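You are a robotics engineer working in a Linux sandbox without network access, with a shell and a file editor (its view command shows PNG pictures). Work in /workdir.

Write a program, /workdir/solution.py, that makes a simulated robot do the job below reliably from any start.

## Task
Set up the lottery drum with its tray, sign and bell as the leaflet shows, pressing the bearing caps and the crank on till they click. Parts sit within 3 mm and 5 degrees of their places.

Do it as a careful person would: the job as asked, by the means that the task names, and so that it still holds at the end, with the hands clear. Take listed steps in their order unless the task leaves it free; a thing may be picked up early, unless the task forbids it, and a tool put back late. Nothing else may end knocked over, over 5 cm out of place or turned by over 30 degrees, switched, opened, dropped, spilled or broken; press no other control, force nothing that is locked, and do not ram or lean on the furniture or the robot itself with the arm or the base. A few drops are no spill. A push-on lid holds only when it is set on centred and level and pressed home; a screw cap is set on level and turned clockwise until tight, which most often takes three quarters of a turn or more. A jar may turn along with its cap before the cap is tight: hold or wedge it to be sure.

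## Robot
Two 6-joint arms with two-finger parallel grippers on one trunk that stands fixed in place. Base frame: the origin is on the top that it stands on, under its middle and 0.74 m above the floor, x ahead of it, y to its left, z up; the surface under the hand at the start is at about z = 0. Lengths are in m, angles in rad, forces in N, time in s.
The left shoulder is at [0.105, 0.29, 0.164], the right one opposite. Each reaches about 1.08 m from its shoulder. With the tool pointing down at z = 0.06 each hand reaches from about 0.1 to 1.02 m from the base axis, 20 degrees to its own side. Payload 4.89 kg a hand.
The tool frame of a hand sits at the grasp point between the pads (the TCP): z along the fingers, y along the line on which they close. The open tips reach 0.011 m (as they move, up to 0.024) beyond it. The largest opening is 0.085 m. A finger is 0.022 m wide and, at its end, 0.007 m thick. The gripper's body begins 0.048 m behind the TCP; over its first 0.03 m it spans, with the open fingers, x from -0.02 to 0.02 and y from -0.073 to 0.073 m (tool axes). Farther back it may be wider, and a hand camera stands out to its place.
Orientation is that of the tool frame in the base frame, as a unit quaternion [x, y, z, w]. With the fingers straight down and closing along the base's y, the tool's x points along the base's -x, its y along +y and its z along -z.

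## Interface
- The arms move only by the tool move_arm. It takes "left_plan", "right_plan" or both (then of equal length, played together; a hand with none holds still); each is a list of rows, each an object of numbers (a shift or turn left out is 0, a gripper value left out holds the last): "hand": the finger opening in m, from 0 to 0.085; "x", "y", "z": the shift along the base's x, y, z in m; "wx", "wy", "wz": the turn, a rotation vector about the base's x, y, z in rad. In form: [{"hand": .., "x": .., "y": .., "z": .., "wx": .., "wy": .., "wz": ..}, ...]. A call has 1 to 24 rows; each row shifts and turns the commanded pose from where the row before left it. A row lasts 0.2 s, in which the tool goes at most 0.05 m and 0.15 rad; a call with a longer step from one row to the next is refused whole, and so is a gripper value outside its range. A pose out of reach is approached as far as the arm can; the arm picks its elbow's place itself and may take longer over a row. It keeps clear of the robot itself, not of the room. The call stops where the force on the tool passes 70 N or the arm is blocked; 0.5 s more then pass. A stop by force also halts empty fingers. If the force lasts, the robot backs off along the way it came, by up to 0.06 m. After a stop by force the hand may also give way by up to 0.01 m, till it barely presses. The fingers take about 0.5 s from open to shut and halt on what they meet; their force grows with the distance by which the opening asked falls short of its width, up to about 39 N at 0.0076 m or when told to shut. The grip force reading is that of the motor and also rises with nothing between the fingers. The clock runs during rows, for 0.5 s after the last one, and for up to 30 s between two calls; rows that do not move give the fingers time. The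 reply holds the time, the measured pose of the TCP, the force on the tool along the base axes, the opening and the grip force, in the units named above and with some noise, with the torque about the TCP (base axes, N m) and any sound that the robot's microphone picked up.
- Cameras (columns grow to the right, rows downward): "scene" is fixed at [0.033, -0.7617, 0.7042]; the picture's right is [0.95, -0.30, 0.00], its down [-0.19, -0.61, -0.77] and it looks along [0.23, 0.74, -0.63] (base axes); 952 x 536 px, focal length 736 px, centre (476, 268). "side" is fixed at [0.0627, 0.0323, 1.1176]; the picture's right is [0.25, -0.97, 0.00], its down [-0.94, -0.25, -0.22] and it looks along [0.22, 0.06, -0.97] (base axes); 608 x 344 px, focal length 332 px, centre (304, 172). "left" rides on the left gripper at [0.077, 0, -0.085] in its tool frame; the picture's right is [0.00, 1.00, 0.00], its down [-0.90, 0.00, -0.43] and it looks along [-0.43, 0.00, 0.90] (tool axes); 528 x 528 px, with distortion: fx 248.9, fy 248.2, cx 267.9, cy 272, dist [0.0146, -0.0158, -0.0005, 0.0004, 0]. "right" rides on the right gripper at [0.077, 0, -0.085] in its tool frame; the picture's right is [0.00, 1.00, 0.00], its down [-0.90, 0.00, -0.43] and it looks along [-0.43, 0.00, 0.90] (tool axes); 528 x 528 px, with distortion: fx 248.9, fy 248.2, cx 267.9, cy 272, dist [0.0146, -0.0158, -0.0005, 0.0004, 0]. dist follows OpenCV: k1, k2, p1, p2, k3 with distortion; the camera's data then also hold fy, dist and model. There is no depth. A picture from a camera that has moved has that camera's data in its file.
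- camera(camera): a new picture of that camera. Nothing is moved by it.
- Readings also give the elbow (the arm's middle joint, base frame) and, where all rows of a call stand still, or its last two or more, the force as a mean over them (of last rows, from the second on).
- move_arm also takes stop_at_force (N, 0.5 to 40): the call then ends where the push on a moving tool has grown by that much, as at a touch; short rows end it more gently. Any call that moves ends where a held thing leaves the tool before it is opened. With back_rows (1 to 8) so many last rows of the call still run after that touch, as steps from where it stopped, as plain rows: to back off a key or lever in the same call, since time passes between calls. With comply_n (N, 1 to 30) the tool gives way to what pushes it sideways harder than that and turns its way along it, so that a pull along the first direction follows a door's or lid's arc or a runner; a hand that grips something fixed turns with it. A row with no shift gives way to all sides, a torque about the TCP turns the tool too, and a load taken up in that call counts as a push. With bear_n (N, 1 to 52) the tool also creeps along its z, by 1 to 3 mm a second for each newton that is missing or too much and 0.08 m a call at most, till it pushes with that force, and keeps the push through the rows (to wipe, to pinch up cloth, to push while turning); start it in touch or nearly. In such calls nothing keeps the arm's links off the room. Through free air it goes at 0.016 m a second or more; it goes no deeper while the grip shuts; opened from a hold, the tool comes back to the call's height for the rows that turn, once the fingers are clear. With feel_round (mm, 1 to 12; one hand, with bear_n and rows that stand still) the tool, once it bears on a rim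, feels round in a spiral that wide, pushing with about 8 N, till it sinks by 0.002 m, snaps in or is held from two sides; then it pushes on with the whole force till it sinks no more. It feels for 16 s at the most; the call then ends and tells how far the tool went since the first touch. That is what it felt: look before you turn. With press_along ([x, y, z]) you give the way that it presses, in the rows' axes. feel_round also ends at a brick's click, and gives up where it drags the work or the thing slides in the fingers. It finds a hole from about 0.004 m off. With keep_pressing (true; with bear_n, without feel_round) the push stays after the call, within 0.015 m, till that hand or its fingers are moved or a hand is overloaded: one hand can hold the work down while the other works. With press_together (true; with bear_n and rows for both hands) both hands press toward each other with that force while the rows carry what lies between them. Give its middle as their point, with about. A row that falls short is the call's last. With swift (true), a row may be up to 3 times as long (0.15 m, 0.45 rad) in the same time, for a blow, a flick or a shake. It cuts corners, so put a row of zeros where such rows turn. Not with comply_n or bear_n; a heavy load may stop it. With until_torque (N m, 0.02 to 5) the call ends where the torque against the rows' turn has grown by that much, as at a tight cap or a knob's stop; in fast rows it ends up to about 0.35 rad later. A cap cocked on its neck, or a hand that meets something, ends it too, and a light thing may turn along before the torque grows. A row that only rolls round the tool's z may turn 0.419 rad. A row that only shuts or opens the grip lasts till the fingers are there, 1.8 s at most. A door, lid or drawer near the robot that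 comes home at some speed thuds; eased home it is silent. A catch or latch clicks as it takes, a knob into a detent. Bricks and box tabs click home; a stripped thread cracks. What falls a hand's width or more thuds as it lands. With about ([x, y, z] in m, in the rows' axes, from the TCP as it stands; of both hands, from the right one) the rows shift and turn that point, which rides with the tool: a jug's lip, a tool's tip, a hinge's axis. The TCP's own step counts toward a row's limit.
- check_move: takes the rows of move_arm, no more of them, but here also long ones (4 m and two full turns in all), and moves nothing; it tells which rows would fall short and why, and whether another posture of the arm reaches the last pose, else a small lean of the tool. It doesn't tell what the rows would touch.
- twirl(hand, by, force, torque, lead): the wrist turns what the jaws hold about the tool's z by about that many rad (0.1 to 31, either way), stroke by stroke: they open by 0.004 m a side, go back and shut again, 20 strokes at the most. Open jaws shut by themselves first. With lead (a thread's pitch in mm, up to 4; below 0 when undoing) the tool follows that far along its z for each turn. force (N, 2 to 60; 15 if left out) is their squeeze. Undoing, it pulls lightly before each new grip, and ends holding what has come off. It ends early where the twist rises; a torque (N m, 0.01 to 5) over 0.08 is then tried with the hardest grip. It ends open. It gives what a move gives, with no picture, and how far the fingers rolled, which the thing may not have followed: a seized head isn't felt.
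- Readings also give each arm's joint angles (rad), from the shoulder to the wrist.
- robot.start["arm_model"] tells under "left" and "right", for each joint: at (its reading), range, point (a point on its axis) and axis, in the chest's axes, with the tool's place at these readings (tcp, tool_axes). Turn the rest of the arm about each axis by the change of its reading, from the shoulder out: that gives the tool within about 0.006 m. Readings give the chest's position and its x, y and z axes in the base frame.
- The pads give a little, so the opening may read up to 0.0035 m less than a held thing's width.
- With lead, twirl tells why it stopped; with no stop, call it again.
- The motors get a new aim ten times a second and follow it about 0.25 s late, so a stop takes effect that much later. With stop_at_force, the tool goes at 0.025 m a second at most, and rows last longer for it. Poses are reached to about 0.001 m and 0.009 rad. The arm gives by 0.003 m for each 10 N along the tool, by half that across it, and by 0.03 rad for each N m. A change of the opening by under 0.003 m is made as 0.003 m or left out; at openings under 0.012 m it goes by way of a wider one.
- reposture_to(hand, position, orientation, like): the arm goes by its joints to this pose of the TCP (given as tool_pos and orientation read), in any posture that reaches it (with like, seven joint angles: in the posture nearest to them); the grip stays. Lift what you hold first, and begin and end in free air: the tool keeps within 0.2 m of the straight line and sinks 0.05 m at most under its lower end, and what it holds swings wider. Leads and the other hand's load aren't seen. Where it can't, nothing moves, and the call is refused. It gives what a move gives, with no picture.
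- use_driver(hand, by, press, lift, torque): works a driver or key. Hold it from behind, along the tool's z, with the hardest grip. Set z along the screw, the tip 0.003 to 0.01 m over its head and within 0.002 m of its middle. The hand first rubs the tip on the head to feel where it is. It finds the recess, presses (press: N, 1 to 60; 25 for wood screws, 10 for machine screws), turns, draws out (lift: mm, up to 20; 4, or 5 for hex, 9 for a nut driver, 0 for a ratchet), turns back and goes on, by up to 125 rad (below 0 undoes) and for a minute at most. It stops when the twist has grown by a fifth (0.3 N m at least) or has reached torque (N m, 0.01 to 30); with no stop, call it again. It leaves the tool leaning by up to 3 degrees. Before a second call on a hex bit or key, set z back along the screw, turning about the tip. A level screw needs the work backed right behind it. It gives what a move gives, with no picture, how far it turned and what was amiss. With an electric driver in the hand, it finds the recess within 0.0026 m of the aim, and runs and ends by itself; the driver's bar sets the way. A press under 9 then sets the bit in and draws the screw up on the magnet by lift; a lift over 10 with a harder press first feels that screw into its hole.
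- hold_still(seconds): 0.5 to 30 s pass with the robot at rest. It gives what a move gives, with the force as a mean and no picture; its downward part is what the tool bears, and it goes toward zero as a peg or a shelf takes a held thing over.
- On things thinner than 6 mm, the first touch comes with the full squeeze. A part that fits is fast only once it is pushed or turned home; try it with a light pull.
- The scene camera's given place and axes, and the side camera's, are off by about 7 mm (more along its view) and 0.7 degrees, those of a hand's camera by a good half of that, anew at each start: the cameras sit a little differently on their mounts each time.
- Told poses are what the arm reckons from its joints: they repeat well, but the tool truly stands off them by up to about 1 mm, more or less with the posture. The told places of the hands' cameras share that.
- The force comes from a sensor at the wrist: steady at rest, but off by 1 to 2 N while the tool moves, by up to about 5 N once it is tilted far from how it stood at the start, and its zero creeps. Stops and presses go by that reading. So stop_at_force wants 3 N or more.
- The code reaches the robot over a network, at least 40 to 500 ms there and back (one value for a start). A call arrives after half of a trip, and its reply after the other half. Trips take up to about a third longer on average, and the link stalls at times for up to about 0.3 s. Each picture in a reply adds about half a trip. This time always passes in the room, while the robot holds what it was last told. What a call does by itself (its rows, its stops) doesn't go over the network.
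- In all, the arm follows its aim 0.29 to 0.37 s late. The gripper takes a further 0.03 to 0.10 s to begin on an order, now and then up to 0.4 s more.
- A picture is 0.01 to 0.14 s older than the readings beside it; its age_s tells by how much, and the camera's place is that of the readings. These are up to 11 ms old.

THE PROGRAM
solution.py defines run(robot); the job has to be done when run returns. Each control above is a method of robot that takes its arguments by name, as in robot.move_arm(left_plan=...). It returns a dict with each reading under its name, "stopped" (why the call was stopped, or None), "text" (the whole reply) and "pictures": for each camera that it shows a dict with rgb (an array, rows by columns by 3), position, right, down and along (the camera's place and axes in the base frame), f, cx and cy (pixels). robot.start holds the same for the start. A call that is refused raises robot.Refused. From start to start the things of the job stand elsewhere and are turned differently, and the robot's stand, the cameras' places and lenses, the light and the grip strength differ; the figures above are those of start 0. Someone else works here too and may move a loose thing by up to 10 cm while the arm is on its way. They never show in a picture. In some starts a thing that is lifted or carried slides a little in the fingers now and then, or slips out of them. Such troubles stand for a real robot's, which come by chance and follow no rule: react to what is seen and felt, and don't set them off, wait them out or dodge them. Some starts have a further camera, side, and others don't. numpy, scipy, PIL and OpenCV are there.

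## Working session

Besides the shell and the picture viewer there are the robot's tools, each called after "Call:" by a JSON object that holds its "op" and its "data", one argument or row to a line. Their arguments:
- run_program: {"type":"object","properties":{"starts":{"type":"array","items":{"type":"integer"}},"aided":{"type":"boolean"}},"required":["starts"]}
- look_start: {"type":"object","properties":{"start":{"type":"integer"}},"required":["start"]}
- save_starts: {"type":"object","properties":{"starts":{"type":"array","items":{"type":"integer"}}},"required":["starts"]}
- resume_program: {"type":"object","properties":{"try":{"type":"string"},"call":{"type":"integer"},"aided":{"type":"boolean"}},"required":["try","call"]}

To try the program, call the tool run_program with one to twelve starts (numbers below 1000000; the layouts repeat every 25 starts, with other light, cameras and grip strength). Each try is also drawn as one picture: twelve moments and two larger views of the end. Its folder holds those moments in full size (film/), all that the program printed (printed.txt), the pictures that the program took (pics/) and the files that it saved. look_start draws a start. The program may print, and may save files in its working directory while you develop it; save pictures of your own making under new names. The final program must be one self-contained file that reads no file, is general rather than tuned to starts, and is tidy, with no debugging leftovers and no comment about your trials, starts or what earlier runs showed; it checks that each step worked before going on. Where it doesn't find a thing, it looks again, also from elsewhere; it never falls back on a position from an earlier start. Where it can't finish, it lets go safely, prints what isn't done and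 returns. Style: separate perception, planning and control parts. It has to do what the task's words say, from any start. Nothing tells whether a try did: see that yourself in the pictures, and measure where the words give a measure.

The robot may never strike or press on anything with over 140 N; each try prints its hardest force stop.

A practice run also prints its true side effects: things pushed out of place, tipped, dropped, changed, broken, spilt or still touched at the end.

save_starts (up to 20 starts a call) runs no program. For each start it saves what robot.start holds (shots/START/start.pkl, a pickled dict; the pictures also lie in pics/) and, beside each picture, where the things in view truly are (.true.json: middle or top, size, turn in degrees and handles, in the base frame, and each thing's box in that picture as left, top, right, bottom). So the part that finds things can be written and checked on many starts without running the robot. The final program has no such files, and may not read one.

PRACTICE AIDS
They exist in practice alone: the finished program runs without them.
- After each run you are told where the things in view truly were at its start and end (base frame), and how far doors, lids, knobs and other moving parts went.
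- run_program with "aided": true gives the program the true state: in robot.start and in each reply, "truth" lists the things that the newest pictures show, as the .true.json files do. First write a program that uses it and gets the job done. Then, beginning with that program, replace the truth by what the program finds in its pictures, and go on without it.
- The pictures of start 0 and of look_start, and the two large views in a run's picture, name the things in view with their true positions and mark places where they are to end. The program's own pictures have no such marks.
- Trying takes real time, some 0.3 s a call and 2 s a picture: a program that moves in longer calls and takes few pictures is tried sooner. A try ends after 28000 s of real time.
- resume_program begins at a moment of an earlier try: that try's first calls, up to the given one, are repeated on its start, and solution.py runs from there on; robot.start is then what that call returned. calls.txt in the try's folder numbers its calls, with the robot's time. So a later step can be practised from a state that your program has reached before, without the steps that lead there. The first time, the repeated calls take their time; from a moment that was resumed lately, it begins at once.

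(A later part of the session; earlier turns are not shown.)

```bash
cd /workdir && cat src/e_planning.py
```

```text
# =============================================================================
# Planning
# =============================================================================

FAR = 0.04            # clearances are not measured beyond this
TRAVEL_MARGIN = 0.02  # kept on the way from one place to another
WORK_MARGIN = 1.2 * MM
ARM_PADDING = 0.008
SHOULDER_ROOM = 0.09
TABLE_MIDDLE = 0.36 * X
JOINT_LEVERS = np.array([0.6, 0.6, 0.45, 0.3, 0.3, 0.1])


class Space:
    """What one arm has to stay clear of: table, walls, things, itself and, if its joints are given, the other arm."""

    def __init__(self, hand, walls=(), bodies=(), other_joints=None, other_opening=WIDEST, other_load=None,
                 pans=(-np.pi, np.pi), shunned=(), mishaps=()):
        self.hand, self.pans, self.shunned, self.mishaps = hand, pans, shunned, mishaps
        self.planes = np.array([(0, 0, 1, 0)] + list(walls), float)
        tools, balls = forward(OTHER[hand], np.zeros(6) if other_joints is None else other_joints)
        counted = LINK_OF_BALL <= (1 if other_joints is None else len(LINKS))
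        self.other_balls, self.other_radii = balls[0, counted], (BALL_RADII + BALL_MARGINS)[counted]
        bodies = list(bodies)
        if other_joints is not None:
            bodies.append((gripper(other_opening), tools[0]))
        if other_load is not None:
            bodies.append((other_load[0], tools[0] @ other_load[1]))
        self.bodies = [(shape, inverse(pose)) for shape, pose in bodies]

    def clearance(self, joints, opening, load=None, table=True):
        """The least room around arm, gripper and load, for each row of joint angles."""
        joints = np.atleast_2d(joints)
        tools, balls = forward(self.hand, joints)
        probes = gripper(opening).probes
        if load is not None:
            probes = np.vstack([probes, place(load[1], load[0].probes)])
        points = np.einsum("nij,mj->nmi", tools[:, :3, :3], probes) + tools[:, None, :3, 3]
        middle = probes.mean(axis=0)
        middles, spread = tools[:, :3, :3] @ middle + tools[:, :3, 3], np.linalg.norm(probes - middle, axis=1).max()
        moving = np.flatnonzero(LINK_OF_BALL >= 3)[2:]
        links, radii = balls[:, moving], BALL_RADII[moving] + ARM_PADDING
        wide = radii + np.clip(BALL_MARGINS[moving] - ARM_PADDING / 2, 0, 0.02)

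        room = np.where((joints[:, 0] > self.pans[0]) & (joints[:, 0] < self.pans[1]), FAR, -FAR)
        for posture in self.shunned:
            room[np.abs(joints - posture) @ JOINT_LEVERS < 0.05] = -FAR
        for plane in self.planes[0 if table else 1:]:
            room = np.min([room, (points @ plane[:3] + plane[3]).min(axis=1),
                           (links @ plane[:3] + plane[3] - radii).min(axis=1)], axis=0)
        for shape, into in self.bodies:
            rows = np.flatnonzero(shape.within(place(into, middles), spread + FAR))
            local = place(into, points[rows])
            near = shape.within(local, FAR)
            np.minimum.at(room, rows[near.nonzero()[0]], shape.distance(local[near]))
            local = place(into, links)
            near = shape.within(local, wide.max() + FAR)
            np.minimum.at(room, near.nonzero()[0], shape.distance(local[near]) - wide[near.nonzero()[1]])

        own = np.isin(LINK_OF_BALL, (0, 1, 2, 3, 5))
        others = np.broadcast_to(self.other_balls, (len(tools),) + self.other_balls.shape)
        centres = np.concatenate([others, balls[:, own]], axis=1)
        sizes = np.r_[self.other_radii, (BALL_RADII + BALL_MARGINS)[own]]
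        rows, picks = np.nonzero(np.linalg.norm(centres - middles[:, None], axis=2) < sizes + spread + FAR)
        np.minimum.at(room, rows,
                      np.linalg.norm(points[rows] - centres[rows, picks, None], axis=2).min(axis=1) - sizes[picks])
        apart = np.linalg.norm(links[:, :, None] - self.other_balls, axis=3) - radii[:, None] - self.other_radii
        wrist, trunk = LINK_OF_BALL >= 6, LINK_OF_BALL <= 3
        folded = (np.linalg.norm(balls[:, wrist, None] - balls[:, None, trunk], axis=3)
                  - BALL_RADII[wrist, None] - BALL_RADII[trunk])
        return np.min([room, apart.min(axis=(1, 2)), folded.min(axis=(1, 2))], axis=0)

    def room_along(self, poses, opening, load=None):
        """The least clearance over some poses of the tool; negative where one is out of reach."""
        path = reach_all(self.hand, poses)
        return -1.0 if path is None else self.clearance(path, opening, load).min()


def free_pans(hand, pan, bodies):
    """How far an arm can pan each way from an angle before its low shoulder comes too near one of some things."""
    pans = pan + np.arange(-150, 151) * 0.02
    shoulders = forward(hand, pans[:, None] * np.eye(6)[0])[1][:, LINK_OF_BALL == 2][:, -1]
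    points = np.vstack([place(pose, shape.probes) for shape, pose in bodies])
    points = points[np.linalg.norm(points - shoulders.mean(axis=0), axis=1) < UPPER_ARM_SIDE + 1.2 * SHOULDER_ROOM]
    room = np.linalg.norm(shoulders[:, None] - points, axis=2).min(axis=1, initial=1.0)
    barred = pans[room < min(SHOULDER_ROOM, room[150] - 0.5 * MM)]
    return barred[barred < pan].max(initial=-np.pi), barred[barred > pan].min(initial=np.pi)


def cramps(hand, pan, bodies):
    """Whether some things keep an arm from the pans that it needs for working all round the base."""
    low, high = free_pans(hand, pan, bodies)
    return low > 0.0 or high < 1.2


def between(start, end, step=0.01):
    """Evenly spaced poses on the straight way from one pose to another, both included."""
    way, spin = end[:3, 3] - start[:3, 3], rotation_between(start, end)
    count = max(1, int(np.ceil(max(np.linalg.norm(way), 0.15 * np.linalg.norm(spin)) / step - 1e-6)))
    return [shift(*way * share) @ turn(spin * share, start[:3, 3]) @ start for share in np.linspace(0, 1, count + 1)]


def reach_all(hand, poses):
    """Joint angles for a run of poses, or None unless the arm can go through them without a flip."""
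    path = [joints_for(hand, pose) for pose in poses]
    if any(joints is None for joints in path) or np.abs(np.diff(path, axis=0)).max(initial=0) > 1.0:
        return None


def sweep(start, end):
    return np.linspace(start, end, 2 + int(np.abs(end - start) @ JOINT_LEVERS / 0.025))


def _rise(space, joints, opening, load, lowest):
    """The free way up from a posture, if need be first back from under something: joints, heights and clearances."""
    pose, ways = forward(space.hand, joints)[0][0], []
    for back in (0, 4, 8):
        poses = [backed_off(pose, 0.01 * step) for step in range(back + 1)]
        poses += [shift(z=up) @ poses[-1] for up in np.arange(0.01, 0.46 - poses[-1][2, 3], 0.01)]
        path = [joints]
        for reached in (joints_for(space.hand, pose) for pose in poses[1:]):
            if reached is None or np.abs(reached - path[-1]).max() > 0.5:
                break
            path.append(reached)
        room = space.clearance(path, opening, load)
        free = np.logical_and.accumulate(room >= min(room[0] - 1.5 * MM, 4 * MM))
        end = 1 + np.flatnonzero(free & (room >= min(room[free].max() - MM, TRAVEL_MARGIN)))[-1]
        ways.append((np.array(path[:end]), np.array(poses)[:end, 2, 3], room[:end]))
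        if room[end - 1] >= TRAVEL_MARGIN or poses[end - 1][2, 3] >= lowest:
            break
    return max(ways, key=lambda way: way[2][-1])


def _detour(free_part, start, goal):
    """Grows a tree of free moves from each end until they meet.  Gives the corners of the way, or None."""
    random, trees = np.random.default_rng(0), ([[start]], [[goal]])
    for turn_number in range(240):
        target = start + random.uniform() * (goal - start) + random.normal(size=6) * (0.4, 0.3, 0.4, 0.4, 0.3, 0.9)
        target, ends = np.clip(target, JOINT_LOW + 0.15, JOINT_HIGH - 0.15), []
        for tree in trees[::1 if turn_number % 2 else -1]:
            branch = min(tree, key=lambda way: np.abs(way[-1] - target) @ JOINT_LEVERS)
            reached = free_part(branch[-1], target)
            tree.append(branch + [reached])
            ends.append(reached)
            target = reached
        if np.array_equal(*ends):
            way, corners = trees[0][-1] + trees[1][-1][-2::-1], [0]
            while corners[-1] < len(way) - 1:
                corners.append(next(k for k in range(len(way) - 1, corners[-1], -1) if k == corners[-1] + 1
                                    or np.array_equal(free_part(way[corners[-1]], way[k]), way[k])))
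            return [way[k] for k in corners]
    return None


def plan_route(space, start, goal, opening, load=None, lowest=0.0):
    """A free way in joint angles: up, across and down.  Gives the tool's poses and their clearances, or None."""
    if space.clearance(goal, opening, load) < -MM:
        return None
    rises = [_rise(space, joints, opening, load, lowest) for joints in (start, goal)]
    lowest = max(lowest, min(heights[0] for _, heights, _ in rises))
    for extra, search in ((0, False), (0.03, False), (0.07, False), (0.12, False), (0.2, False), (0.06, True)):
        tops = [min(np.searchsorted(heights, lowest + extra - 5 * MM), len(heights) - 1) for _, heights, _ in rises]
        up, down = (path[:top + 1] for (path, _, _), top in zip(rises, tops))
        floor = min(lowest, *(heights[top] for (_, heights, _), top in zip(rises, tops))) - 0.025
        margin = TRAVEL_MARGIN
        if search:
            margin = min(0.6 * margin, *(room[top] - 1.5 * MM for (_, _, room), top in zip(rises, tops)))

        def free_part(a, b):
            way = sweep(a, b)
            free = (space.clearance(way, opening, load) >= margin) & (forward(space.hand, way)[0][:, 2, 3] >= floor)
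            return b if free.all() else way[max(np.argmin(free) - 2, 0)]

        corners = [up[-1], down[-1]]
        if free_part(*corners) is not corners[1]:
            corners = _detour(free_part, *corners) if search else None
        if corners is not None:
            path = np.vstack([up[:-1]] + [sweep(a, b)[:-1] for a, b in zip(corners, corners[1:])] + [down[::-1]])
            return forward(space.hand, path)[0], space.clearance(path, opening, load)
    return None


@functools.lru_cache(maxsize=4)
def parks(space):
    """Free joint angles, high over the table, where an arm can wait."""
    pans = np.unique(np.clip((-1.2, -0.85, -0.45, 0.0, 0.45, 0.95, 1.35), space.pans[0] + 0.03, space.pans[1] - 0.03))
    options = np.array([(pan, lift, bend, lift + bend, np.pi / 2, 0.0)
                        for lift, bend in ((-0.25, 1.4), (0.0, 1.05), (0.0, 0.65)) for pan in pans])
    return options[space.clearance(options, WIDEST) > TRAVEL_MARGIN]


def plan_park(hand, options, work, opening, other_opening=WIDEST, load=None):
    """Of the other arm's options, the first that leaves this hand's work most room; and that room."""
    best = None, -1.0
    for option in options:
        space = Space(hand, other_joints=option, other_opening=other_opening)
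        room = space.clearance(work, opening, load, table=False).min()
        if room > best[1] + 3 * MM:
            best = option, room
        if room >= FAR:
            break
    return best


def room_left(spaces, hand, work, opening):
    """How much room the other arm can leave a hand in some postures."""
    return plan_park(hand, parks(spaces[OTHER[hand]]), work, opening)[1]


def rank_poses(space, poses, costs, now, opening, load=None, margin=0.6 * TRAVEL_MARGIN):
    """The free ones of some poses of the tool, each with its cost, which counts the way there and the lack of room."""
    options = [(joints, pose, cost) for pose, cost in zip(poses, costs)
               for joints in [joints_for(space.hand, pose)] if joints is not None]
    rooms = space.clearance([option[0] for option in options], opening, load) if options else []
    return [(cost + 0.15 * np.abs(joints - now).max() + 2 * (1 - room / FAR) + 0.3 * strain(joints), pose)
            for (joints, pose, cost), room in zip(options, rooms) if room > margin]


def looks_at(point, height, bodies, earlier=(), side=None):
    """Poses of the tool at a height whose camera takes in a point, and their costs.

    Upright ones cost least; those cost more that have something in the way, that repeat an earlier eye's direction,
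    or whose eye does not lie on a given side.
    """
    poses, costs = [], []
    tilts = np.array([(0, 0, 0), (0, 20, 0), (0, -20, 0), (25, 0, 0), (-25, 0, 0), (0, 40, 0), (0, -40, 0)]) * DEG
    for bearing, tilt, aside in itertools.product(np.arange(12) * 30 * DEG, tilts, (0.0, 0.07)):
        pose = shift(*point) @ turn(bearing * Z) @ turn(tilt) @ DOWN @ shift(x=-aside)
        pose = backed_off(pose, (pose[2, 3] - height) / pose[2, 2])
        eye = place(pose, CAMERA[:3, 3])
        alike = max([unit(eye - point) @ unit(other - point) for other in earlier], default=0.0)
        askew = 0.0 if side is None else 1 - unit(eye - point) @ side
        poses.append(pose)
        costs.append(0.8 * np.linalg.norm(tilt) + 12 * max(alike - 0.86, 0) + 5 * askew)
    sights = np.linspace(point, [place(pose, CAMERA[:3, 3]) for pose in poses], 16)[2:]
    blocked = room_among(sights.reshape(-1, 3), bodies).reshape(14, -1).min(axis=0)
    return poses, np.array(costs) + 2 * np.clip(1 - blocked / 0.015, 0, 1.5)


Grasp = namedtuple("Grasp", "tool width cost")
Carry = namedtuple("Carry", "hand grasp opening target cost")
STEEP, STEEPEST = 56 * DEG, 80 * DEG  # how far a hand may lean to fit a part, and to right one
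RELEASE_GAP, STAND_OFF, LIFT = 0.011, 0.06, 0.021


def _bite(shape, tool, width):
    """The area, in square millimetres, over which each pad of a hand lies on a shape; a sliver counts for none."""
    pad = grid_of(Area(shift(z=fingertip(width) - 0.01) @ turn(90 * DEG * X), (10.5 * MM, 9.5 * MM)), MM).reshape(-1, 3)
    depths = [-shape.distance(place(tool, pad + side * (width / 2 - 2 * MM) * Y)) for side in (-1, 1)]
    return min(np.sum(depth > 0) * (depth.max() > 1.5 * MM) for depth in depths)


def grasps_of(shape, grips):
    """All the tool's poses in a part's own frame that some grips allow."""
    grasps = []
    for grip in grips:
        across = Z if abs(grip.axis[2]) < 0.5 else X
        for roll, closing in itertools.product(np.arange(24) * 15 * DEG, (grip.axis, -grip.axis)):
            along = turn(roll * grip.axis)[:3, :3] @ across
            for rank, depth in enumerate(grip.depths):
                origin = np.array(grip.point) * MM + (depth * MM - fingertip(grip.width * MM)) * along
                tool = frame(np.c_[np.cross(closing, along), closing, along], origin)
                bite = _bite(shape, tool, grip.width * MM)
                if bite > 15:
                    cost = grip.cost + 0.25 * min(rank, 2) + 1.5 * max(1 - bite / 60, 0)
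                    grasps.append(Grasp(tool, grip.width * MM, cost))
    return grasps


def backed_off(tool, distance):
    return tool @ shift(z=-distance)


def strain(joints):
    """A cost that grows as joints come near their limits."""
    spare = np.minimum(joints - JOINT_LOW, JOINT_HIGH - joints)
    return np.maximum(1 - spare / 0.25, 0).sum()


def grasp_room(space, shape, pose, grasp, opening, taking=False):
    """The clearance of a hand that takes a part from a pose, or that lowers it there and lets go."""
    tool, lifted = pose @ grasp.tool, shift(z=LIFT) @ pose @ grasp.tool
    if shape.distance(place(grasp.tool, gripper(opening).probes)).min() < 2.5 * MM:
        return -1.0
    room = space.room_along([backed_off(tool, back) for back in (0, 0.02, 0.04, STAND_OFF)], opening)
    if room < WORK_MARGIN:
        return room
    above = space.room_along([shift(z=up) @ tool for up in (0, 0.015, 0.04, 0.07, 0.1)], grasp.width)
    if taking and above < WORK_MARGIN:
        way = [backed_off(lifted, back) for back in (0, 0.02, 0.05, 0.08)]
        above = space.room_along(way + [shift(z=0.05) @ way[-1]], grasp.width, (shape, inverse(grasp.tool)))
    return min(room, above)


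def work_of(hand, *tools):
    """The joint angles at, behind and over some poses of the tool, which the other arm has to leave free."""
    steps = ((0, 0), (0, 0.06), (STAND_OFF, 0), (STAND_OFF, 0.08), (0, 0.13), (0, 0.2))
    poses = [shift(z=up) @ backed_off(tool, back) for tool in tools for back, up in steps]
    return np.array([joints for joints in (joints_for(hand, pose) for pose in poses) if joints is not None])


def release_opening(grasp):
    return min(grasp.width + RELEASE_GAP, WIDEST)


def _effort(space, tool, steepest):
    """What it costs a hand to work at a pose; more where that has gone wrong before, infinite where it cannot."""
    joints = joints_for(space.hand, tool) if slant(tool) < steepest else None
    if joints is None:
        return np.inf
    gaps = [gap(tool, other) for other in space.mishaps]
    repeats = sum(0.2 + 0.3 * (angle < 20 * DEG) for distance, angle in gaps if distance < 0.025)
    return slant(tool) + max(slant(tool) - STEEP, 0) + 0.3 * strain(joints) + repeats


def _swing(shape, pose, grasp):
    """A cost for how hard a part's weight, which goes with its size, tries to turn it between the pads."""
    lever = np.cross(shape.centroid - grasp.tool[:3, 3], pose[2, :3]) @ grasp.tool[:3, 1]
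    return (np.prod(shape.high - shape.low) * lever / 5.5e-5) ** 2


def anyhow(hand, target, tool):
    """No condition on the hand and pose with which a part comes to a target."""
    return True


def plan_carry(spaces, shape, grasps, pose, targets, leads_on=anyhow, steepest=STEEP):
    """The best hand, grasp and target for taking a part from its pose to one of the targets, or None."""
    options = []
    for grasp, hand in itertools.product(grasps, spaces):
        pick = pose @ grasp.tool
        aside = abs(pick[1, 3] - ARM_FOOT[1] * MIRROR[hand][1])
        cost = grasp.cost + _effort(spaces[hand], pick, steepest) + 0.6 * aside
        for target in targets if np.isfinite(cost) else []:
            total = cost + _effort(spaces[hand], target @ grasp.tool, steepest)
            if np.isfinite(total):
                total += 0.05 * gap(pose, target)[1] + max(_swing(shape, pose, grasp), _swing(shape, target, grasp))
                options += [Carry(hand, grasp, min(grasp.width + spare, WIDEST), target, total + extra)
                            for spare, extra in ((0.02, 0), (RELEASE_GAP, 0.3))]
    known, best = {}, None

    def room_at(where, option, opening):
        key = (option.hand, id(where), id(option.grasp), opening)
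        if key not in known:
            known[key] = grasp_room(spaces[option.hand], shape, where, option.grasp, opening, where is pose)
        return known[key]

    for option in sorted(options, key=lambda option: option.cost):
        if best is not None and option.cost > best.cost - 0.15:
            break
        hand, tools = option.hand, (pose @ option.grasp.tool, option.target @ option.grasp.tool)
        room = room_at(pose, option, option.opening)
        if room > WORK_MARGIN:
            room = min(room, room_at(option.target, option, release_opening(option.grasp)))
        cost = option.cost + 1.2 * max(1 - room / (6 * MM), 0)
        if room > WORK_MARGIN and (best is None or cost < best.cost):
            room = min(room_left(spaces, hand, work_of(hand, tool), option.opening) for tool in tools)
            cost += 1.0 - room / FAR
            if room > 5 * MM and (best is None or cost < best.cost) and leads_on(hand, option.target, tools[1]):
                best = option._replace(cost=cost)
    return best


def plan_put(space, load, targets, leads_on=anyhow):
    """The best of some targets for a part that is already in the hand, or None."""
    grasp, options = load.grasp._replace(tool=inverse(load.pose)), []
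    for target in targets:
        cost = _effort(space, target @ grasp.tool, STEEPEST)
        room = grasp_room(space, load.shape, target, grasp, release_opening(grasp)) if np.isfinite(cost) else -1.0
        if room > -MM:
            options.append((cost + 1.2 * max(1 - room / (6 * MM), 0) + 0.3 * gap(target, load.target)[1], target))
    return next((target for _, target in sorted(options, key=first)
                 if leads_on(space.hand, target, target @ grasp.tool)), None)


def free_stops(kind, points, bodies):
    """For each of the few roomiest of some points on the table: the poses in which a part can be set down there."""
    room = room_among(points + 0.01 * Z, bodies)
    worth = np.minimum(room, 0.11) - 0.15 * np.linalg.norm(points - TABLE_MIDDLE, axis=1)
    worth[room < kind.shape.radius + 0.02] = -np.inf
    worth[np.linalg.norm(np.abs(points) - np.abs(ARM_FOOT), axis=1) < UPPER_ARM_SIDE + 0.07] -= 0.1
    for _ in range(4):
        if np.isfinite(worth.max()):
            spot = points[worth.argmax()]
            worth[np.linalg.norm(points - spot, axis=1) < 0.12] = -np.inf
            yield [shift(*spot) @ rest for rest in headings(kind.rests, [SAME], 45 * DEG)]


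def usable(spaces, shape, grasps, poses, leads_on=anyhow, steepest=STEEP):
    """Those of some grasps with which a hand can hold a part at one of some poses."""
    return [grasp for grasp in grasps if any(
        grasp_room(space, shape, pose, grasp, release_opening(grasp), True) > WORK_MARGIN
        and leads_on(hand, pose, pose @ grasp.tool)
        for pose in poses if slant(pose @ grasp.tool) < steepest for hand, space in spaces.items())]


def plan_relay(spaces, kind, fitting, pose, targets, stops, leads_on):
    """A carry to one of some groups of stops, or None.

    From there the part can be taken on to a target with one of the fitting grasps, or else be righted.
    """
    def uprightness(stop):
        return round(max(stop[2, :3] @ target[2, :3] for target in targets), 1)

    def carry_to(groups, grasps, goals, *terms):
        known = {}

        def goes_on(hand, stop, tool):
            if id(stop) not in known and len(known) < 40:
                known[id(stop)] = plan_carry(spaces, kind.shape, grasps, stop, goals, *terms)
            return known.get(id(stop)) is not None

        return next(filter(None, (plan_carry(spaces, kind.shape, taking, pose, group, goes_on, STEEPEST)
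                                  for group in groups)), None)

    every = grasps_of(kind.shape, [*kind.grips, *kind.spares])
    taking = usable(spaces, kind.shape, every, [pose], anyhow, STEEPEST)
    stops = [list(group) for here in stops
             for _, group in itertools.groupby(sorted(here, key=uprightness), uprightness)]
    stops.sort(key=lambda group: -uprightness(group[0]))
    if not taking or not stops:
        return None
    return (carry_to(stops, fitting, targets, leads_on)
            or carry_to([group for group in stops if uprightness(group[0]) < 0.9],
                        usable(spaces, kind.shape, every, stops[0], anyhow, STEEPEST), stops[0], anyhow, STEEPEST))


Drag = namedtuple("Drag", "hand tool way")


def _ways_out(points, bodies):
    """The best few level ways along which a part, given by points on it, can slide into the open; with their costs."""
    least, ways = min(room_among(points, bodies).min(), 0) - 2 * MM, []
    for direction in [turn(angle * Z)[:3, 0] for angle in np.arange(24) * 15 * DEG]:
        options = []
        for way in np.arange(0.01, 0.24, 0.01)[:, None] * direction:
            rooms = [np.minimum(room_among(points + way + up * Z, bodies), 0.04 + up / 2) for up in (0, 0.04, 0.1)]
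            if rooms[0].min() < least:
                break
            far = np.linalg.norm(points.mean(axis=0) + way - TABLE_MIDDLE)
            options.append((4 * far + 3 * np.linalg.norm(way) - 25 * (np.mean(rooms) + np.min(rooms)), way))
        ways += sorted(options[2:], key=first)[:1] + options[3:4]
    return sorted(ways, key=first)[:8]


def plan_drag(spaces, shape, pose, bodies):
    """A pose of a shut hand with its fingertips on a part, and a way along which to draw it into the open; or None."""
    ways, middle = _ways_out(place(pose, shape.probes), bodies), place(pose, shape.centroid)
    tops = shape.skin[shape.skin_normals @ pose[2, :3] > 0.7]
    tops = place(pose, tops[~shape.hides(tops + MM * pose[2, :3], pose[2, :3])])
    tops = tops[np.unique(np.round((tops - middle) / 0.018), axis=0, return_index=True)[1]]
    tilts, touches = np.array([(0, 0, 0), (0, 25, 0), (0, -25, 0), (20, 0, 0), (-20, 0, 0), (0, 45, 0)]) * DEG, []
    for bearing, tilt, top, hand in itertools.product(np.arange(12) * 30 * DEG, tilts, tops, spaces):
        tool = turn(bearing * Z) @ turn(tilt) @ DOWN
        corners = place(tool, gripper(0).corners)
        tool = shift(*top - corners[corners[:, 2] < corners[:, 2].min() + MM].mean(axis=0)) @ tool
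        touches.append((_effort(spaces[hand], tool, STEEP) + 25 * np.linalg.norm((top - middle)[:2]), hand, tool))
    best = np.inf, None
    for cost, hand, tool in sorted(touches, key=first):
        if not ways or cost + ways[0][0] > best[0] - 0.2 or np.isinf(cost):
            break
        if (spaces[hand].room_along(between(tool, shift(z=0.1) @ tool, 0.035), 0) > 2 * MM
                and shape.distance(place(inverse(pose) @ tool, gripper(0).probes)).min() > -3 * MM):
            best = min([best] + [(cost + extra, Drag(hand, tool, way)) for extra, way in ways
                                 if spaces[hand].room_along(between(tool, shift(*way) @ tool, 0.02), 0) > 2 * MM],
                       key=first)
    return best[1]


def cap_presses(seat, outward):
    """Poses of the shut hand with its fingertips on a cap, on the side away from the drum, and their costs."""
    tip = seat @ turn(-90 * DEG * Z) @ shift(5 * MM * outward, 0, CAP.high[2] + MM)
    options = [(tip @ turn(roll * X) @ turn(2 * DEG * outward * Y) @ DOWN @ shift(z=-fingertip(0)) @ flip,
                4 * abs(roll))
               for roll in np.array([0, 10, -10, 20, -20]) * DEG for flip in (SAME, HALF_TURN)]
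    return zip(*options)


BACKING_GAP = 0.012


def backings(space, base):
    """Free poses of the shut hand with the edge of its fingertips just behind the axle's short end, best first."""
    end, options = base @ shift(DRUM.low[0] - MM, AXLE_Y * MM, AXLE_Z * MM), []
    for tilt, roll, flip in itertools.product((30, 42), (0, 20, -20, 40, -40, 55, -55), (SAME, HALF_TURN)):
        pose = end @ turn(roll * DEG * X) @ turn(-tilt * DEG * Y) @ DOWN @ shift(0.0112, 0, -fingertip(0)) @ flip
        aside = shift(*-BACKING_GAP * base[:3, 0]) @ pose
        way_up = between(aside, shift(z=0.12) @ aside, 0.03)
        if space.room_along([pose], 0) > 0 and space.room_along(way_up, 0) > 6 * MM:
            options.append((_effort(space, pose, np.pi), pose))
    return [pose for _, pose in sorted(options, key=first)]


def plan_backing(space, options, base, target, tool):
    """The other hand's pose behind the axle that leaves this hand room to bring the crank and slide it on, or None."""
    start, load = shift(*(STEPS["crank"].entry + 0.008) * base[:3, 0]) @ tool, (CRANK, inverse(tool) @ target)
    way, opening = between(start, shift(z=0.2) @ start, 0.03), KINDS["crank"].grips[0].width * MM + RELEASE_GAP
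    if space.room_along(way, opening, load) < 4 * MM:
        return None
    postures = [joints_for(OTHER[space.hand], pose) for pose in options]
    best, room = plan_park(space.hand, postures, reach_all(space.hand, [tool] + way), opening, 0, load)
    return next((pose for pose, joints in zip(options, postures) if joints is best and room > TRAVEL_MARGIN), None)


Stroke = namedtuple("Stroke", "hand poses angle")
DRUM_GRIP = Grip((0, 0, 0), X, 54, (-45,), 0)


def plan_stroke(spaces, axle, angle):
    """A hand's poses for turning the mounted drum by an angle, or by as much of it as can be done; or None."""
    opening = DRUM_GRIP.width * MM + RELEASE_GAP
    uprights = [grasp.tool for grasp in grasps_of(DRUM, [DRUM_GRIP]) if slant(grasp.tool) < DEG]
    for part in (angle, angle / 2, angle / 3):
        for middle, upright, hand in itertools.product(np.array([0, 12, -12, 24, -24]) * DEG, uprights, spaces):
            poses = [axle @ turn((middle + part * share) * X) @ upright for share in np.linspace(-0.5, 0.5, 17)]
            ends = [backed_off(poses[0], STAND_OFF), backed_off(poses[-1], STAND_OFF)]
            way = [shift(z=0.05) @ ends[0], ends[0], *poses, ends[1], shift(z=0.05) @ ends[1]]
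            if (max(map(slant, poses)) < STEEP and spaces[hand].room_along(way, opening) > 4 * MM
                    and room_left(spaces, hand, reach_all(hand, way), opening) > TRAVEL_MARGIN):
                return Stroke(hand, poses, part)
    return None
```

```bash
cd /workdir && cat src/h_fitter.py src/b_parts.py
```

```text
HARDEST_PRESS = 52.0


def _ring(radius, count):
    return [radius * np.array([np.cos(angle), np.sin(angle)]) for angle in np.arange(count) * 2 * np.pi / count]


# Where a part is tried, aside from where its seat is seen: on the base's top, and across the axle.
PECKS = [offset for radius, count in ((1.0, 6), (1.9, 11), (2.9, 12))
         for offset in _ring(0, 1) + _ring(radius * MM, count)]
CRANK_PECKS = np.array([(0, 0), (0, 2.5), (2.5, 0), (0, -2.5), (-2.5, 0),
                        (0, 5), (2.5, 2.5), (-2.5, 2.5), (0, 7.5)]) * MM


def in_pads(tool, pose, grasp):
    """A part's pose in the tool's frame once the pads have centred and squared it."""
    error = inverse(pose @ grasp.tool) @ tool
    slide = np.r_[error[:3, 3], Rotation.from_matrix(error[:3, :3]).as_rotvec()] * (1, 0, 1, 0, 1, 0)
    return inverse(grasp.tool @ twist(slide))


class Fitter:
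    """The skills of the job: to pick, to set down, to seat, to press and to turn.  Each checks its outcome."""

    def __init__(self, lookout):
        self.lookout, self.pilot, self.arms, self.scene = lookout, lookout.pilot, lookout.arms, lookout.scene

    def _approach(self, hand, goal, opening=None):
        """Brings a hand down to a pose after a look from above.  Gives that view and one from the pose."""
        self.pilot.go_over(hand, goal, opening)
        views = [self.pilot.view(hand)]
        sunk = self._track(hand, views)
        self.lookout.review(views[0])
        self.pilot.come_down(hand, shift(z=sunk) @ goal)
        views.append(self.pilot.view(hand))
        self._track(hand, views)
        return views

    def _track(self, hand, views):
        """Follows up where a held part is in the fingers.  Tells how much lower it hangs than it did."""
        load = self.pilot.loads[hand]
        if load is None:
            return 0.0
        if self.arms.opening(hand) < 0.4 * load.grasp.width:
            raise Trouble("the hand lost its hold")
        pose = slid_in_hand(load.shape, load.gripped, views)
        self.pilot.loads[hand] = load._replace(pose=pose)
        views[-1].loads = self.pilot.carried()
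        return (self.arms.pose(hand) @ (load.pose - pose))[2, 3]

    def _leave(self, hand, opening):
        self.arms.set_fingers(hand, opening)
        self.arms.straight(hand, backed_off(self.arms.aim[hand], STAND_OFF), 0.01)

    def pick(self, name, carry):
        arms, scene, hand, grasp = self.arms, self.scene, carry.hand, carry.grasp
        shape = kind_of(name).shape
        views = self._approach(hand, backed_off(scene.poses[name] @ grasp.tool, STAND_OFF), carry.opening)
        self.lookout.measure(name, views[1:])
        tool = scene.poses[name] @ grasp.tool
        try:
            if arms.feel(hand, backed_off(tool, 0.75 * STAND_OFF), 6, 0.005) or arms.feel(hand, tool, 6, 0.005):
                raise Trouble("the fingers met something on the way to it")
            arms.settle(hand, tool)
            held = in_pads(arms.pose(hand), scene.poses[name], grasp)
            if between_pads(shape, scene.poses[name], self.pilot.view(hand)) < 0.3:
                raise Trouble("it is not between the fingers")
            # Empty fingers reach farther as they shut, so they first go only a little past the part's width.
            arms.set_fingers(hand, (grasp.width - 8 * MM) * (grasp.width > 0.014))
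            if abs(arms.opening(hand) - grasp.width) > 4.5 * MM:
                raise Trouble("the fingers did not shut on it")
            arms.set_fingers(hand, 0)
        except Trouble:
            scene.doubtful.add(name)
            self._leave(hand, carry.opening)
            raise
        self.pilot.loads[hand] = Load(shape, held, held, name, grasp, carry.target)
        scene.remove(name)
        if arms.feel(hand, shift(z=LIFT) @ arms.aim[hand], 15, 0.005):
            raise Trouble("it did not lift freely")

    def note_drops(self):
        """Gives up the loads that are no longer between the fingers."""
        for hand, load in self.pilot.loads.items():
            if load:
                with contextlib.suppress(Trouble):
                    self.arms.rest(hand)
                if self.arms.opening(hand) < 0.4 * load.grasp.width:
                    print(f"The {load.name} slipped out of the {hand} hand.")
                    self.pilot.loads[hand] = None
                    self.scene.add(load.name, shift(*self.arms.pose(hand)[:2, 3]) @ kind_of(load.name).rests[0])
                    self.scene.doubtful.add(load.name)

    def _let_go(self, hand, pose, holder=None):
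        load = self.pilot.loads[hand]
        self.pilot.loads[hand] = None
        self.scene.add(load.name, pose, holder)
        self._leave(hand, release_opening(load.grasp))

    def set_down(self, hand, stop):
        """Sets the held part down on the table."""
        arms, loads = self.arms, self.pilot.loads
        self._approach(hand, shift(z=0.025) @ stop @ inverse(loads[hand].pose))
        tool = stop @ inverse(loads[hand].pose)
        if not arms.feel(hand, shift(z=0.012) @ tool, 4) and not arms.feel(hand, shift(z=-0.012) @ tool, 4, 1.5 * MM):
            raise Trouble("it did not come to rest on the table")
        self.scene.doubtful.add(loads[hand].name)
        self._let_go(hand, stop)

    def drag(self, name, drag):
        """Draws a part over the table with the shut fingertips."""
        arms, scene, hand = self.arms, self.scene, drag.hand
        self._approach(hand, shift(z=0.03) @ drag.tool, 0.0)
        scene.doubtful.add(name)
        if arms.feel(hand, shift(z=-4 * MM) @ drag.tool, 4, 1.5 * MM):
            arms.feel(hand, shift(*drag.way - MM * Z) @ arms.aim[hand], 15, 0.005)
            scene.move(name, shift(*(arms.pose(hand) - drag.tool)[:2, 3]) @ scene.poses[name])
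        arms.nudge({hand: 0.05 * Z}, 5)

    def _tool_for(self, hand, relative, out=0.0):
        """The tool's pose with the held part at a pose on the base, or so far out of it."""
        load = self.pilot.loads[hand]
        return self.scene.poses["base"] @ shift(*out * STEPS[load.name].side) @ relative @ inverse(load.pose)

    def _short_of(self, hand, relative):
        """How far the held part has yet to slide to a pose on the base."""
        load = self.pilot.loads[hand]
        now = inverse(self.scene.poses["base"]) @ self.arms.pose(hand) @ load.pose
        return (now - relative)[:3, 3] @ STEPS[load.name].side

    def _line_up(self, hand, relative, out):
        """Takes the held part straight out so far from a pose on the base, and then exactly before that pose."""
        arms, load, tool = self.arms, self.pilot.loads[hand], self._tool_for(hand, relative, out)
        way = (out - self._short_of(hand, relative)) * self.scene.poses["base"][:3, :3] @ STEPS[load.name].side
        arms.play({hand: rows_to(arms.aim[hand], shift(*way) @ arms.aim[hand], 0.005) + [tool] * 2})
        arms.settle(hand, tool, load.pose[:3, 3])

    def _peck(self, hand, relative, out):
        """Lowers the held part toward a pose on the base from so far over it.  Tells how far over it it lands."""
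        self._line_up(hand, relative, out)
        landed = self.arms.feel(hand, shift(z=-out - 0.01) @ self.arms.aim[hand], 6, 1.2 * MM)
        return self._short_of(hand, relative) if landed else -np.inf

    def _slide_in(self, hand, relative):
        """Lowers the held part into its seat.  Where it lands on the rim, it is lifted and tried a little aside."""
        entry, landings = STEPS[self.pilot.loads[hand].name].entry, []
        self.arms.feel(hand, self._tool_for(hand, relative, entry + 3 * MM), 5, 0.005)
        out = self._short_of(hand, relative) + 1.5 * MM
        for offset in PECKS:
            landings.append(self._peck(hand, shift(*offset) @ relative, out))
            if not -7 * MM < landings[-1] < entry + 0.015:
                break
            if landings[-1] < np.clip(max(landings) - 0.75 * entry, min(0.3 * entry, 3 * MM), 0.012):
                return
            out = min(landings) + entry + 2 * MM
        self._line_up(hand, relative, out + 0.012)
        self.scene.doubtful.add("base")
        raise Misfit("it did not go into its seat")

    def seat(self, hand, target):
        """Lowers the held part into its place on the base and lets go."""
        name, relative = self.pilot.loads[hand].name, inverse(self.scene.poses["base"]) @ target
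        hover = self._tool_for(hand, relative, 0.11 if name == "drum" else STEPS[name].entry + 0.025)
        self.lookout.measure("base", self._approach(hand, hover))
        self._slide_in(hand, relative)
        self._let_go(hand, self.scene.poses["base"] @ relative, "base")

    def press_cap(self, name):
        """Presses a seated cap down with the shut fingertips, harder and harder, until it clicks."""
        arms, clicks, lift = self.arms, self.arms.clicks, 0.025
        poses, costs = cap_presses(self.scene.seat(name), np.sign(STEPS[name].seat[0, 3]))
        hand, over = self.pilot.go_to_best(HANDS, [shift(z=lift) @ pose for pose in poses], costs, 0.0, 2 * MM)
        touched = arms.feel(hand, shift(z=-lift - 6 * MM) @ over, 5, 2 * MM)
        seated = touched and arms.pose(hand)[2, 3] < over[2, 3] - lift + 4 * MM
        for force in np.linspace(16, HARDEST_PRESS, 5) if seated else []:
            if arms.clicks == clicks:
                arms.bear(hand, -Z, force)
        arms.nudge({hand: 0.05 * Z}, 5)
        if arms.clicks == clicks:
            self.scene.doubtful.add(name)
            raise Trouble("it did not click" if seated else "it does not sit on its post")

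    def _push_on(self, hand, relative, stand):
        """Pushes the held crank along the axle against the other hand, the harder the farther on it is.

        Tells whether it went home; if not, it is drawn off again.
        """
        arms, helper, clicks, entry = self.arms, OTHER[hand], self.arms.clicks, STEPS["crank"].entry
        side, zeros = self.scene.poses["base"][:3, 0], {each: arms.force(each) for each in HANDS}

        def left():
            return self._short_of(hand, relative) + (stand - arms.pose(helper))[:3, 3] @ side

        for _ in range(45):
            push = (arms.force(hand) - zeros[hand]) @ side
            allowed = np.interp(left(), (4 * MM, 11 * MM), (HARDEST_PRESS, 10))
            if arms.clicks > clicks or push > allowed or left() < -7 * MM:
                break
            arms.creep(hand, -1.3 * MM * side, zeros[hand], stand)
        home = arms.clicks > clicks or (push > HARDEST_PRESS and left() < 2 * MM)
        arms.unload(zeros)
        for _ in range(0 if home else 16):
            if left() < entry + 2 * MM:
                arms.creep(hand, 2 * MM * side, zeros[hand], stand)
        return home

    def press_crank(self, hand, target, backing):
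        """Presses the held crank onto the axle until it clicks, while the other hand backs the axle's far end."""
        arms, scene, helper, entry = self.arms, self.scene, OTHER[hand], STEPS["crank"].entry
        relative, behind = inverse(scene.poses["base"]) @ target, inverse(scene.poses["base"]) @ backing
        views = self._approach(helper, scene.poses["base"] @ shift(-BACKING_GAP) @ behind, 0.0)
        views += self._approach(hand, self._tool_for(hand, relative, entry + 0.008))
        self.lookout.measure("base", views)
        stand = scene.poses["base"] @ behind
        try:
            if arms.feel(helper, stand, 4, 2 * MM):
                if gap(stand, arms.pose(helper))[0] > 3 * MM:
                    raise Trouble("the hand behind the axle met something")
                stand = arms.pose(helper)
            for offset in CRANK_PECKS:
                arms.settle(helper, stand)
                self._line_up(hand, shift(0, *offset) @ relative, entry + 4 * MM)
                if self._push_on(hand, relative, stand):
                    break
            else:
                self._line_up(hand, relative, entry + 0.008)
                raise Misfit("it did not click")
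        finally:
            arms.nudge({helper: -BACKING_GAP * scene.poses["base"][:3, 0]}, 2)
        self._let_go(hand, scene.poses["base"] @ relative, "drum")

    def turn_drum(self, goal, span, tolerance):
        """Turns the mounted drum by its faces to an angle, from within a span of where it was."""
        arms, scene, opening = self.arms, self.scene, DRUM_GRIP.width * MM + RELEASE_GAP
        for _ in range(8):
            missing = wrap(goal - self.lookout.drum_roll(span))
            if abs(missing) < tolerance:
                return
            stroke = plan_stroke(self.pilot.spaces(*scene.group("drum")), scene.seat("drum"), missing)
            if stroke is None:
                return
            hand, span = stroke.hand, 45 * DEG if "crank" in scene.group("drum") else 20 * DEG
            self.pilot.make_way(hand, *stroke.poses[::8])
            self._approach(hand, backed_off(stroke.poses[0], STAND_OFF), opening)
            try:
                if not arms.feel(hand, stroke.poses[0], 5, 0.005):
                    arms.settle(hand, stroke.poses[0])
                    arms.set_fingers(hand, 0)
                    start = arms.pose(hand)
                    arms.play({hand: stroke.poses[1:]}, stop_at_force=20)
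                    scene.move("drum", arms.pose(hand) @ inverse(start) @ scene.poses["drum"])
            finally:
                self._leave(hand, opening)

# =============================================================================
# The kit: shapes in millimetres.  The base's x runs along the axle to the crank.
# =============================================================================

BASE_TOP = 22.0
POST_X, AXLE_Y, AXLE_Z = 39.0, 35.0, 117.0
POST_HEIGHT = 116.0
SIGN_AT, TRAY_AT, BELL_AT = (-88.0, 40.0), (0.0, -74.0), (-85.0, -68.0)
RACK_TOP, RACK_PITCH = 24.0, 55.0
CRANK_THROW = 46.0


def _octagon(apothem, x):
    radius = apothem / np.cos(22.5 * DEG)
    return [(x, radius * np.cos(a), radius * np.sin(a)) for a in (22.5 + 45 * np.arange(8)) * DEG]


def _on_leaflet(corners, colour, proud=0.2):
    """A patch of print, given along and up the leaning sheet."""
    sheet = shift(-96.5 * MM, 0, 2 * MM) @ turn(30 * DEG * Y)
    return Solid(place(sheet, np.array([(x, -u, v) for u, v in corners for x in (-proud, 3.0)]) * MM), colour)


BASE = Shape(
    [box((-125, 125), (-110, 110), (0, BASE_TOP), "brown"),
     turned([(BASE_TOP, 17.5), (29.5, 16), (31, 14)], "black", centre=(*BELL_AT, 0))],
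    rectangle(-POST_X, AXLE_Y, 13, 41, BASE_TOP) + rectangle(POST_X, AXLE_Y, 13, 41, BASE_TOP)
    + rectangle(*SIGN_AT, 51, 7, BASE_TOP) + rectangle(*TRAY_AT, 72, 52, BASE_TOP), spacing=4 * MM)
POST = Shape(
    [plate([(-34, 0), (34, 0), (15, 91), (-15, 91)], 12, "wood"),
     plate([(-20, -16), (20, -16), (20, 0), (-20, 0)], 12, "wood")]
    + [plate([(5.5 * s, 91), (15 * s, 91), (15 * s, 114.5), (13.5 * s, POST_HEIGHT), (7.5 * s, POST_HEIGHT),
              (5.5 * s, 113)], 12, "wood") for s in (-1, 1)])
SIGN = Shape(
    [plate([(-25, -14), (25, -14), (25, 81), (20, 86), (-20, 86), (-25, 81)], 6, "card")],
    [edge for s in (-1, 1)
     for edge in outline([(-22, 3 * s, 5), (22, 3 * s, 5), (22, 3 * s, 79), (-22, 3 * s, 79)], s * Y)])
RACK = Shape(
    [box((-42.5, 42.5), (-80, 80), (0, RACK_TOP), "rack")],
    rectangle(0, -RACK_PITCH, 42, 14, RACK_TOP) + rectangle(0, 0, 42, 14, RACK_TOP)
    + rectangle(0, RACK_PITCH, 52, 8, RACK_TOP),
    spacing=4 * MM)
RACK_PLACES = {"post 1": shift(0, -RACK_PITCH * MM, RACK_TOP * MM), "post 2": shift(0, 0, RACK_TOP * MM),
               "sign": shift(0, RACK_PITCH * MM, RACK_TOP * MM)}
FULL_RACK = joined((RACK, np.eye(4)), *zip((POST, POST, SIGN), RACK_PLACES.values()))
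TRAY = Shape(
    [Solid(np.array([(i * x, j * y, z) for x, y in ((34.8, 22), (32, 24.8)) for i in (-1, 1) for j in (-1, 1)
                     for z in (0.5, 19.6)]) * MM, "red")], rectangle(0, 0, 64.5, 44.5, 19.6))
DRUM = Shape(
    [Solid(np.array(_octagon(69.3, -27) + _octagon(69.3, 27)) * MM, "wood"),
     Solid(np.array(_octagon(63.5, -27.1) + _octagon(63.5, 27.1)) * MM, "red"),
     box((-18, 18), (-20, 20), (60, 69.5), "gold"),
     turned([(-32, 9), (32, 9)], "gold", axis=0),
     turned([(-48, 5), (64.5, 5), (66, 3.7)], "steel", axis=0)], spacing=3.5 * MM)
CAP = Shape([box((-18.5, 18.5), (-9.5, 9.5), (0, 22), "black")], spacing=2 * MM)
CRANK = Shape(
    [turned([(0, 11), (24, 11)], "black", axis=0),
     box((18, 24), (-6.5, 6.5), (-CRANK_THROW - 6, 0), "black"),
     turned([(24, 8), (28, 11), (53, 11), (56, 9.3)], "red", axis=0, centre=(0, 0, -CRANK_THROW))], spacing=2 * MM)
BELL = Shape(
    [turned([(0, 24.5), (2, 24), (10, 20)], "gold"),
     turned([(10, 20), (34, 16.8), (39, 13.5), (42, 7)], "gold"),
     turned([(42, 5), (78, 8.3), (88, 8.3), (93, 7), (96, 4.8)], "handle")])
LEAFLET = Shape(
    [_on_leaflet([(-210, 0), (210, 0), (210, 303), (-210, 303)], "white", 0.0),
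     _on_leaflet([(-198, 216), (-141, 194), (-106, 221), (-163, 243)], "brown"),
     _on_leaflet([(-146, 35), (-90, 13), (-56, 42), (-112, 50)], "brown"),
     _on_leaflet([(63, 13), (91, 13), (91, 81), (63, 81)], "brown"),
     _on_leaflet([(113, 13), (141, 13), (141, 81), (113, 81)], "brown"),
     _on_leaflet([(29, 226), (56, 214), (72, 233), (42, 243)], "red")], spacing=8 * MM)
# The table to the right of the kit, seen from the leaflet: other work lies there, and the hands keep off it.
NEXT_PLACE = Shape([box((-450, -130), (-900, -385), (0, 32))], spacing=40 * MM)
NEXT_STAND = Shape([box((-110, 100), (-900, -500), (0, 270))], spacing=40 * MM)


# A grip: the point between the pads, the line on which they close, the width there (mm), how far the
# fingertips may go beyond the point (mm, best first), and what the grip costs compared with the best one.
Grip = namedtuple("Grip", "point axis width depths cost")
# A kind of part: its shape, the turns that leave it looking the same, the poses it can rest in, the grips
# for fitting it, and more grips for picking it up from where it has fallen.
Kind = namedtuple("Kind", "shape twins rests grips spares", defaults=[(), ()])


def _resting(shape, *turns):
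    """The poses of a shape lying on z = 0, middle over the origin, after each of some turns."""
    poses = [turn(np.array(vector) * DEG) for vector in turns]
    return [shift(*-place(pose, shape.centre)[:2], -place(pose, shape.corners)[:, 2].min()) @ pose for pose in poses]


def _all_round(point, line, width, depths, count):
    """Grips from all sides on something round that runs along x or z."""
    return [Grip(point, turn(angle * line)[:3, :3] @ Y, width, depths, 0) for angle in np.arange(count) * np.pi / count]


SAME, HALF_TURN = np.eye(4), turn(np.pi * Z)
DRUM_FACES = [turn(k * 45 * DEG * X) for k in range(8)]
SIX_SIDES = ((0, 0, 0), (90, 0, 0), (-90, 0, 0), (0, 90, 0), (0, -90, 0), (180, 0, 0))
KINDS = {
    "base": Kind(BASE, [SAME], [SAME]),
    "leaflet": Kind(LEAFLET, [SAME], [SAME]),
    "rack": Kind(RACK, [SAME], [SAME]),
    "post": Kind(POST, [SAME, HALF_TURN], _resting(POST, *SIX_SIDES[:3]),
                 [Grip((0, 0, 94), Y, 12, (20,), 0), Grip((0, 0, 100), X, 30, (8, 4, 1), 0.5),
                  Grip((0, 0, 96), X, 30, (-2, -5), 1.25)],
                 [Grip((0, 0, -9), X, 40, (3, 0), 0.8), Grip((0, 0, 0), Y, 12, (8,), 0.3),
                  Grip((0, 0, 35), Y, 12, (0,), 0.3), Grip((0, 0, 108), X, 30, (3, 0), 1.2)]),
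    "sign": Kind(SIGN, [SAME, HALF_TURN], _resting(SIGN, *SIX_SIDES[:5]),
                 [Grip((0, 0, 64), Y, 6, (18,), 0)] + [Grip((0, 0, z), X, 50, (-9,), 1.5) for z in (45, 70)],
                 [Grip((0, 0, z), X, 50, (10, 1.5, -1.4, -4.7, -9), 0.5 + abs(z - 50) / 80) for z in (45, 70, 10)]
                 + [Grip((0, 0, 36), Y, 6, (0,), 0.3), Grip((0, 0, 5), Y, 6, (10,), 0.3)]),
    "tray": Kind(TRAY, [SAME, HALF_TURN], _resting(TRAY, *SIX_SIDES),
                 [Grip((0, 0, 13), axis, width, depths, cost + extra)
                  for axis, width, cost in ((Y, 50, 0), (X, 70, 0.4))
                  for depths, extra in (((6,), 0), ((3, 0), 0.8))]),
    "drum": Kind(DRUM, DRUM_FACES, _resting(DRUM, *[(45 * k, 0, 0) for k in range(8)], (0, -71.9, 0), (0, 59.3, 0)),
                 [Grip((0, 0, 0), X, 54, (-31, -38), 0)],
                 [Grip((0, 0, 0), X, 54, (-45, -52), 0.5)]
                 + [grip._replace(cost=2) for x in (-42, 48) for grip in _all_round((x, 0, 0), X, 10, (7, 1), 4)]),
    "cap": Kind(CAP, [SAME, HALF_TURN], _resting(CAP, *SIX_SIDES),
                [Grip((0, y, 13), X, 37, (7, 3), abs(y) / 20) for y in (0, -4, 4)],
                [Grip((0, 0, 11), axis, width, (6, 2, -1), 0.3) for axis, width in ((X, 37), (Y, 19), (Z, 22))]),
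    "crank": Kind(CRANK, [SAME], _resting(CRANK, (-90, 0, 0), (90, 0, 0)),
                  [Grip((41, 0, -CRANK_THROW), Z, 22, (7, 4, 2), 0)],
                  _all_round((41, 0, -CRANK_THROW), X, 22, (7, 2), 4)[:2] + _all_round((9, 0, 0), X, 22, (7, 2), 4)),
    "bell": Kind(BELL, [turn(a * Z) for a in np.arange(4) * 90 * DEG], _resting(BELL, (0, 0, 0), (101.5, 0, 0)),
                 _all_round((0, 0, 78), Z, 16, (16, 6, 0), 6), _all_round((0, 0, 56), Z, 13, (8, 2), 12)),
}


def _points(*ranges):
    return np.array(list(itertools.product(*(np.unique(np.linspace(*ends, 16)) for ends in ranges)))) * MM


# A flat patch on a part: points on it, the way it faces and, where it is printed, their redness and yellowness.
Patch = namedtuple("Patch", "points normal tones", defaults=[None])


def _sign_print(side):
    """The heading and the three dots on one face of the sign."""
    across, up = np.mgrid[-21:22:2, 6:79:2].reshape(2, -1)
    tones = np.outer((np.abs(across) < 16) & (np.abs(up - 66.5) < 8.5), (0.09, 0.0))
    for height, tone in ((46, (0.06, 0.17)), (31, (0.38, 0.0)), (16, (-0.12, -0.17))):
        tones[np.hypot(across + 13.6, up - height) < 5] = tone
    return Patch(np.c_[-side * across, np.full(len(up), 3 * side), up] * MM, side * Y, tones)


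PRINTS = {SIGN: [_sign_print(-1), _sign_print(1)]}
CLOSED_ENDS = {TRAY: Patch(_points((-32, 32), (-22, 22), (0.5, 0.5)), -Z),
               CAP: Patch(_points((-16, 16), (-7, 7), (22, 22)), Z)}
HATCH, BESIDE_HATCH = _points((-13, 13), (-15, 15), (69.3, 69.3)), _points((-22.5, -22.5), (-22, 22), (69.3, 69.3))


def _seat(x, y, z, quarter_turns=0):
    return shift(x * MM, y * MM, z * MM) @ turn(quarter_turns * 90 * DEG * Z)


# The leaflet's steps in order: each part's place on the base, over what length it slides in, and from which side.
Step = namedtuple("Step", "seat entry side", defaults=[Z])
STEPS = {
    "post 1": Step(_seat(-POST_X, AXLE_Y, BASE_TOP, 1), 16 * MM),
    "post 2": Step(_seat(POST_X, AXLE_Y, BASE_TOP, 1), 16 * MM),
    "tray": Step(_seat(*TRAY_AT, BASE_TOP - 5), 5 * MM),
    "drum": Step(_seat(0, AXLE_Y, AXLE_Z), 29 * MM),
    "cap 1": Step(_seat(-POST_X, AXLE_Y, 128, 1), 10 * MM),
    "cap 2": Step(_seat(POST_X, AXLE_Y, 128, 1), 10 * MM),
    "crank": Step(_seat(52, AXLE_Y, AXLE_Z), 14 * MM, X),
    "sign": Step(_seat(*SIGN_AT, BASE_TOP), 14 * MM),
    "bell": Step(_seat(*BELL_AT, BASE_TOP), 9 * MM),
}


def kind_of(name):
    return KINDS[name.split()[0]]
```

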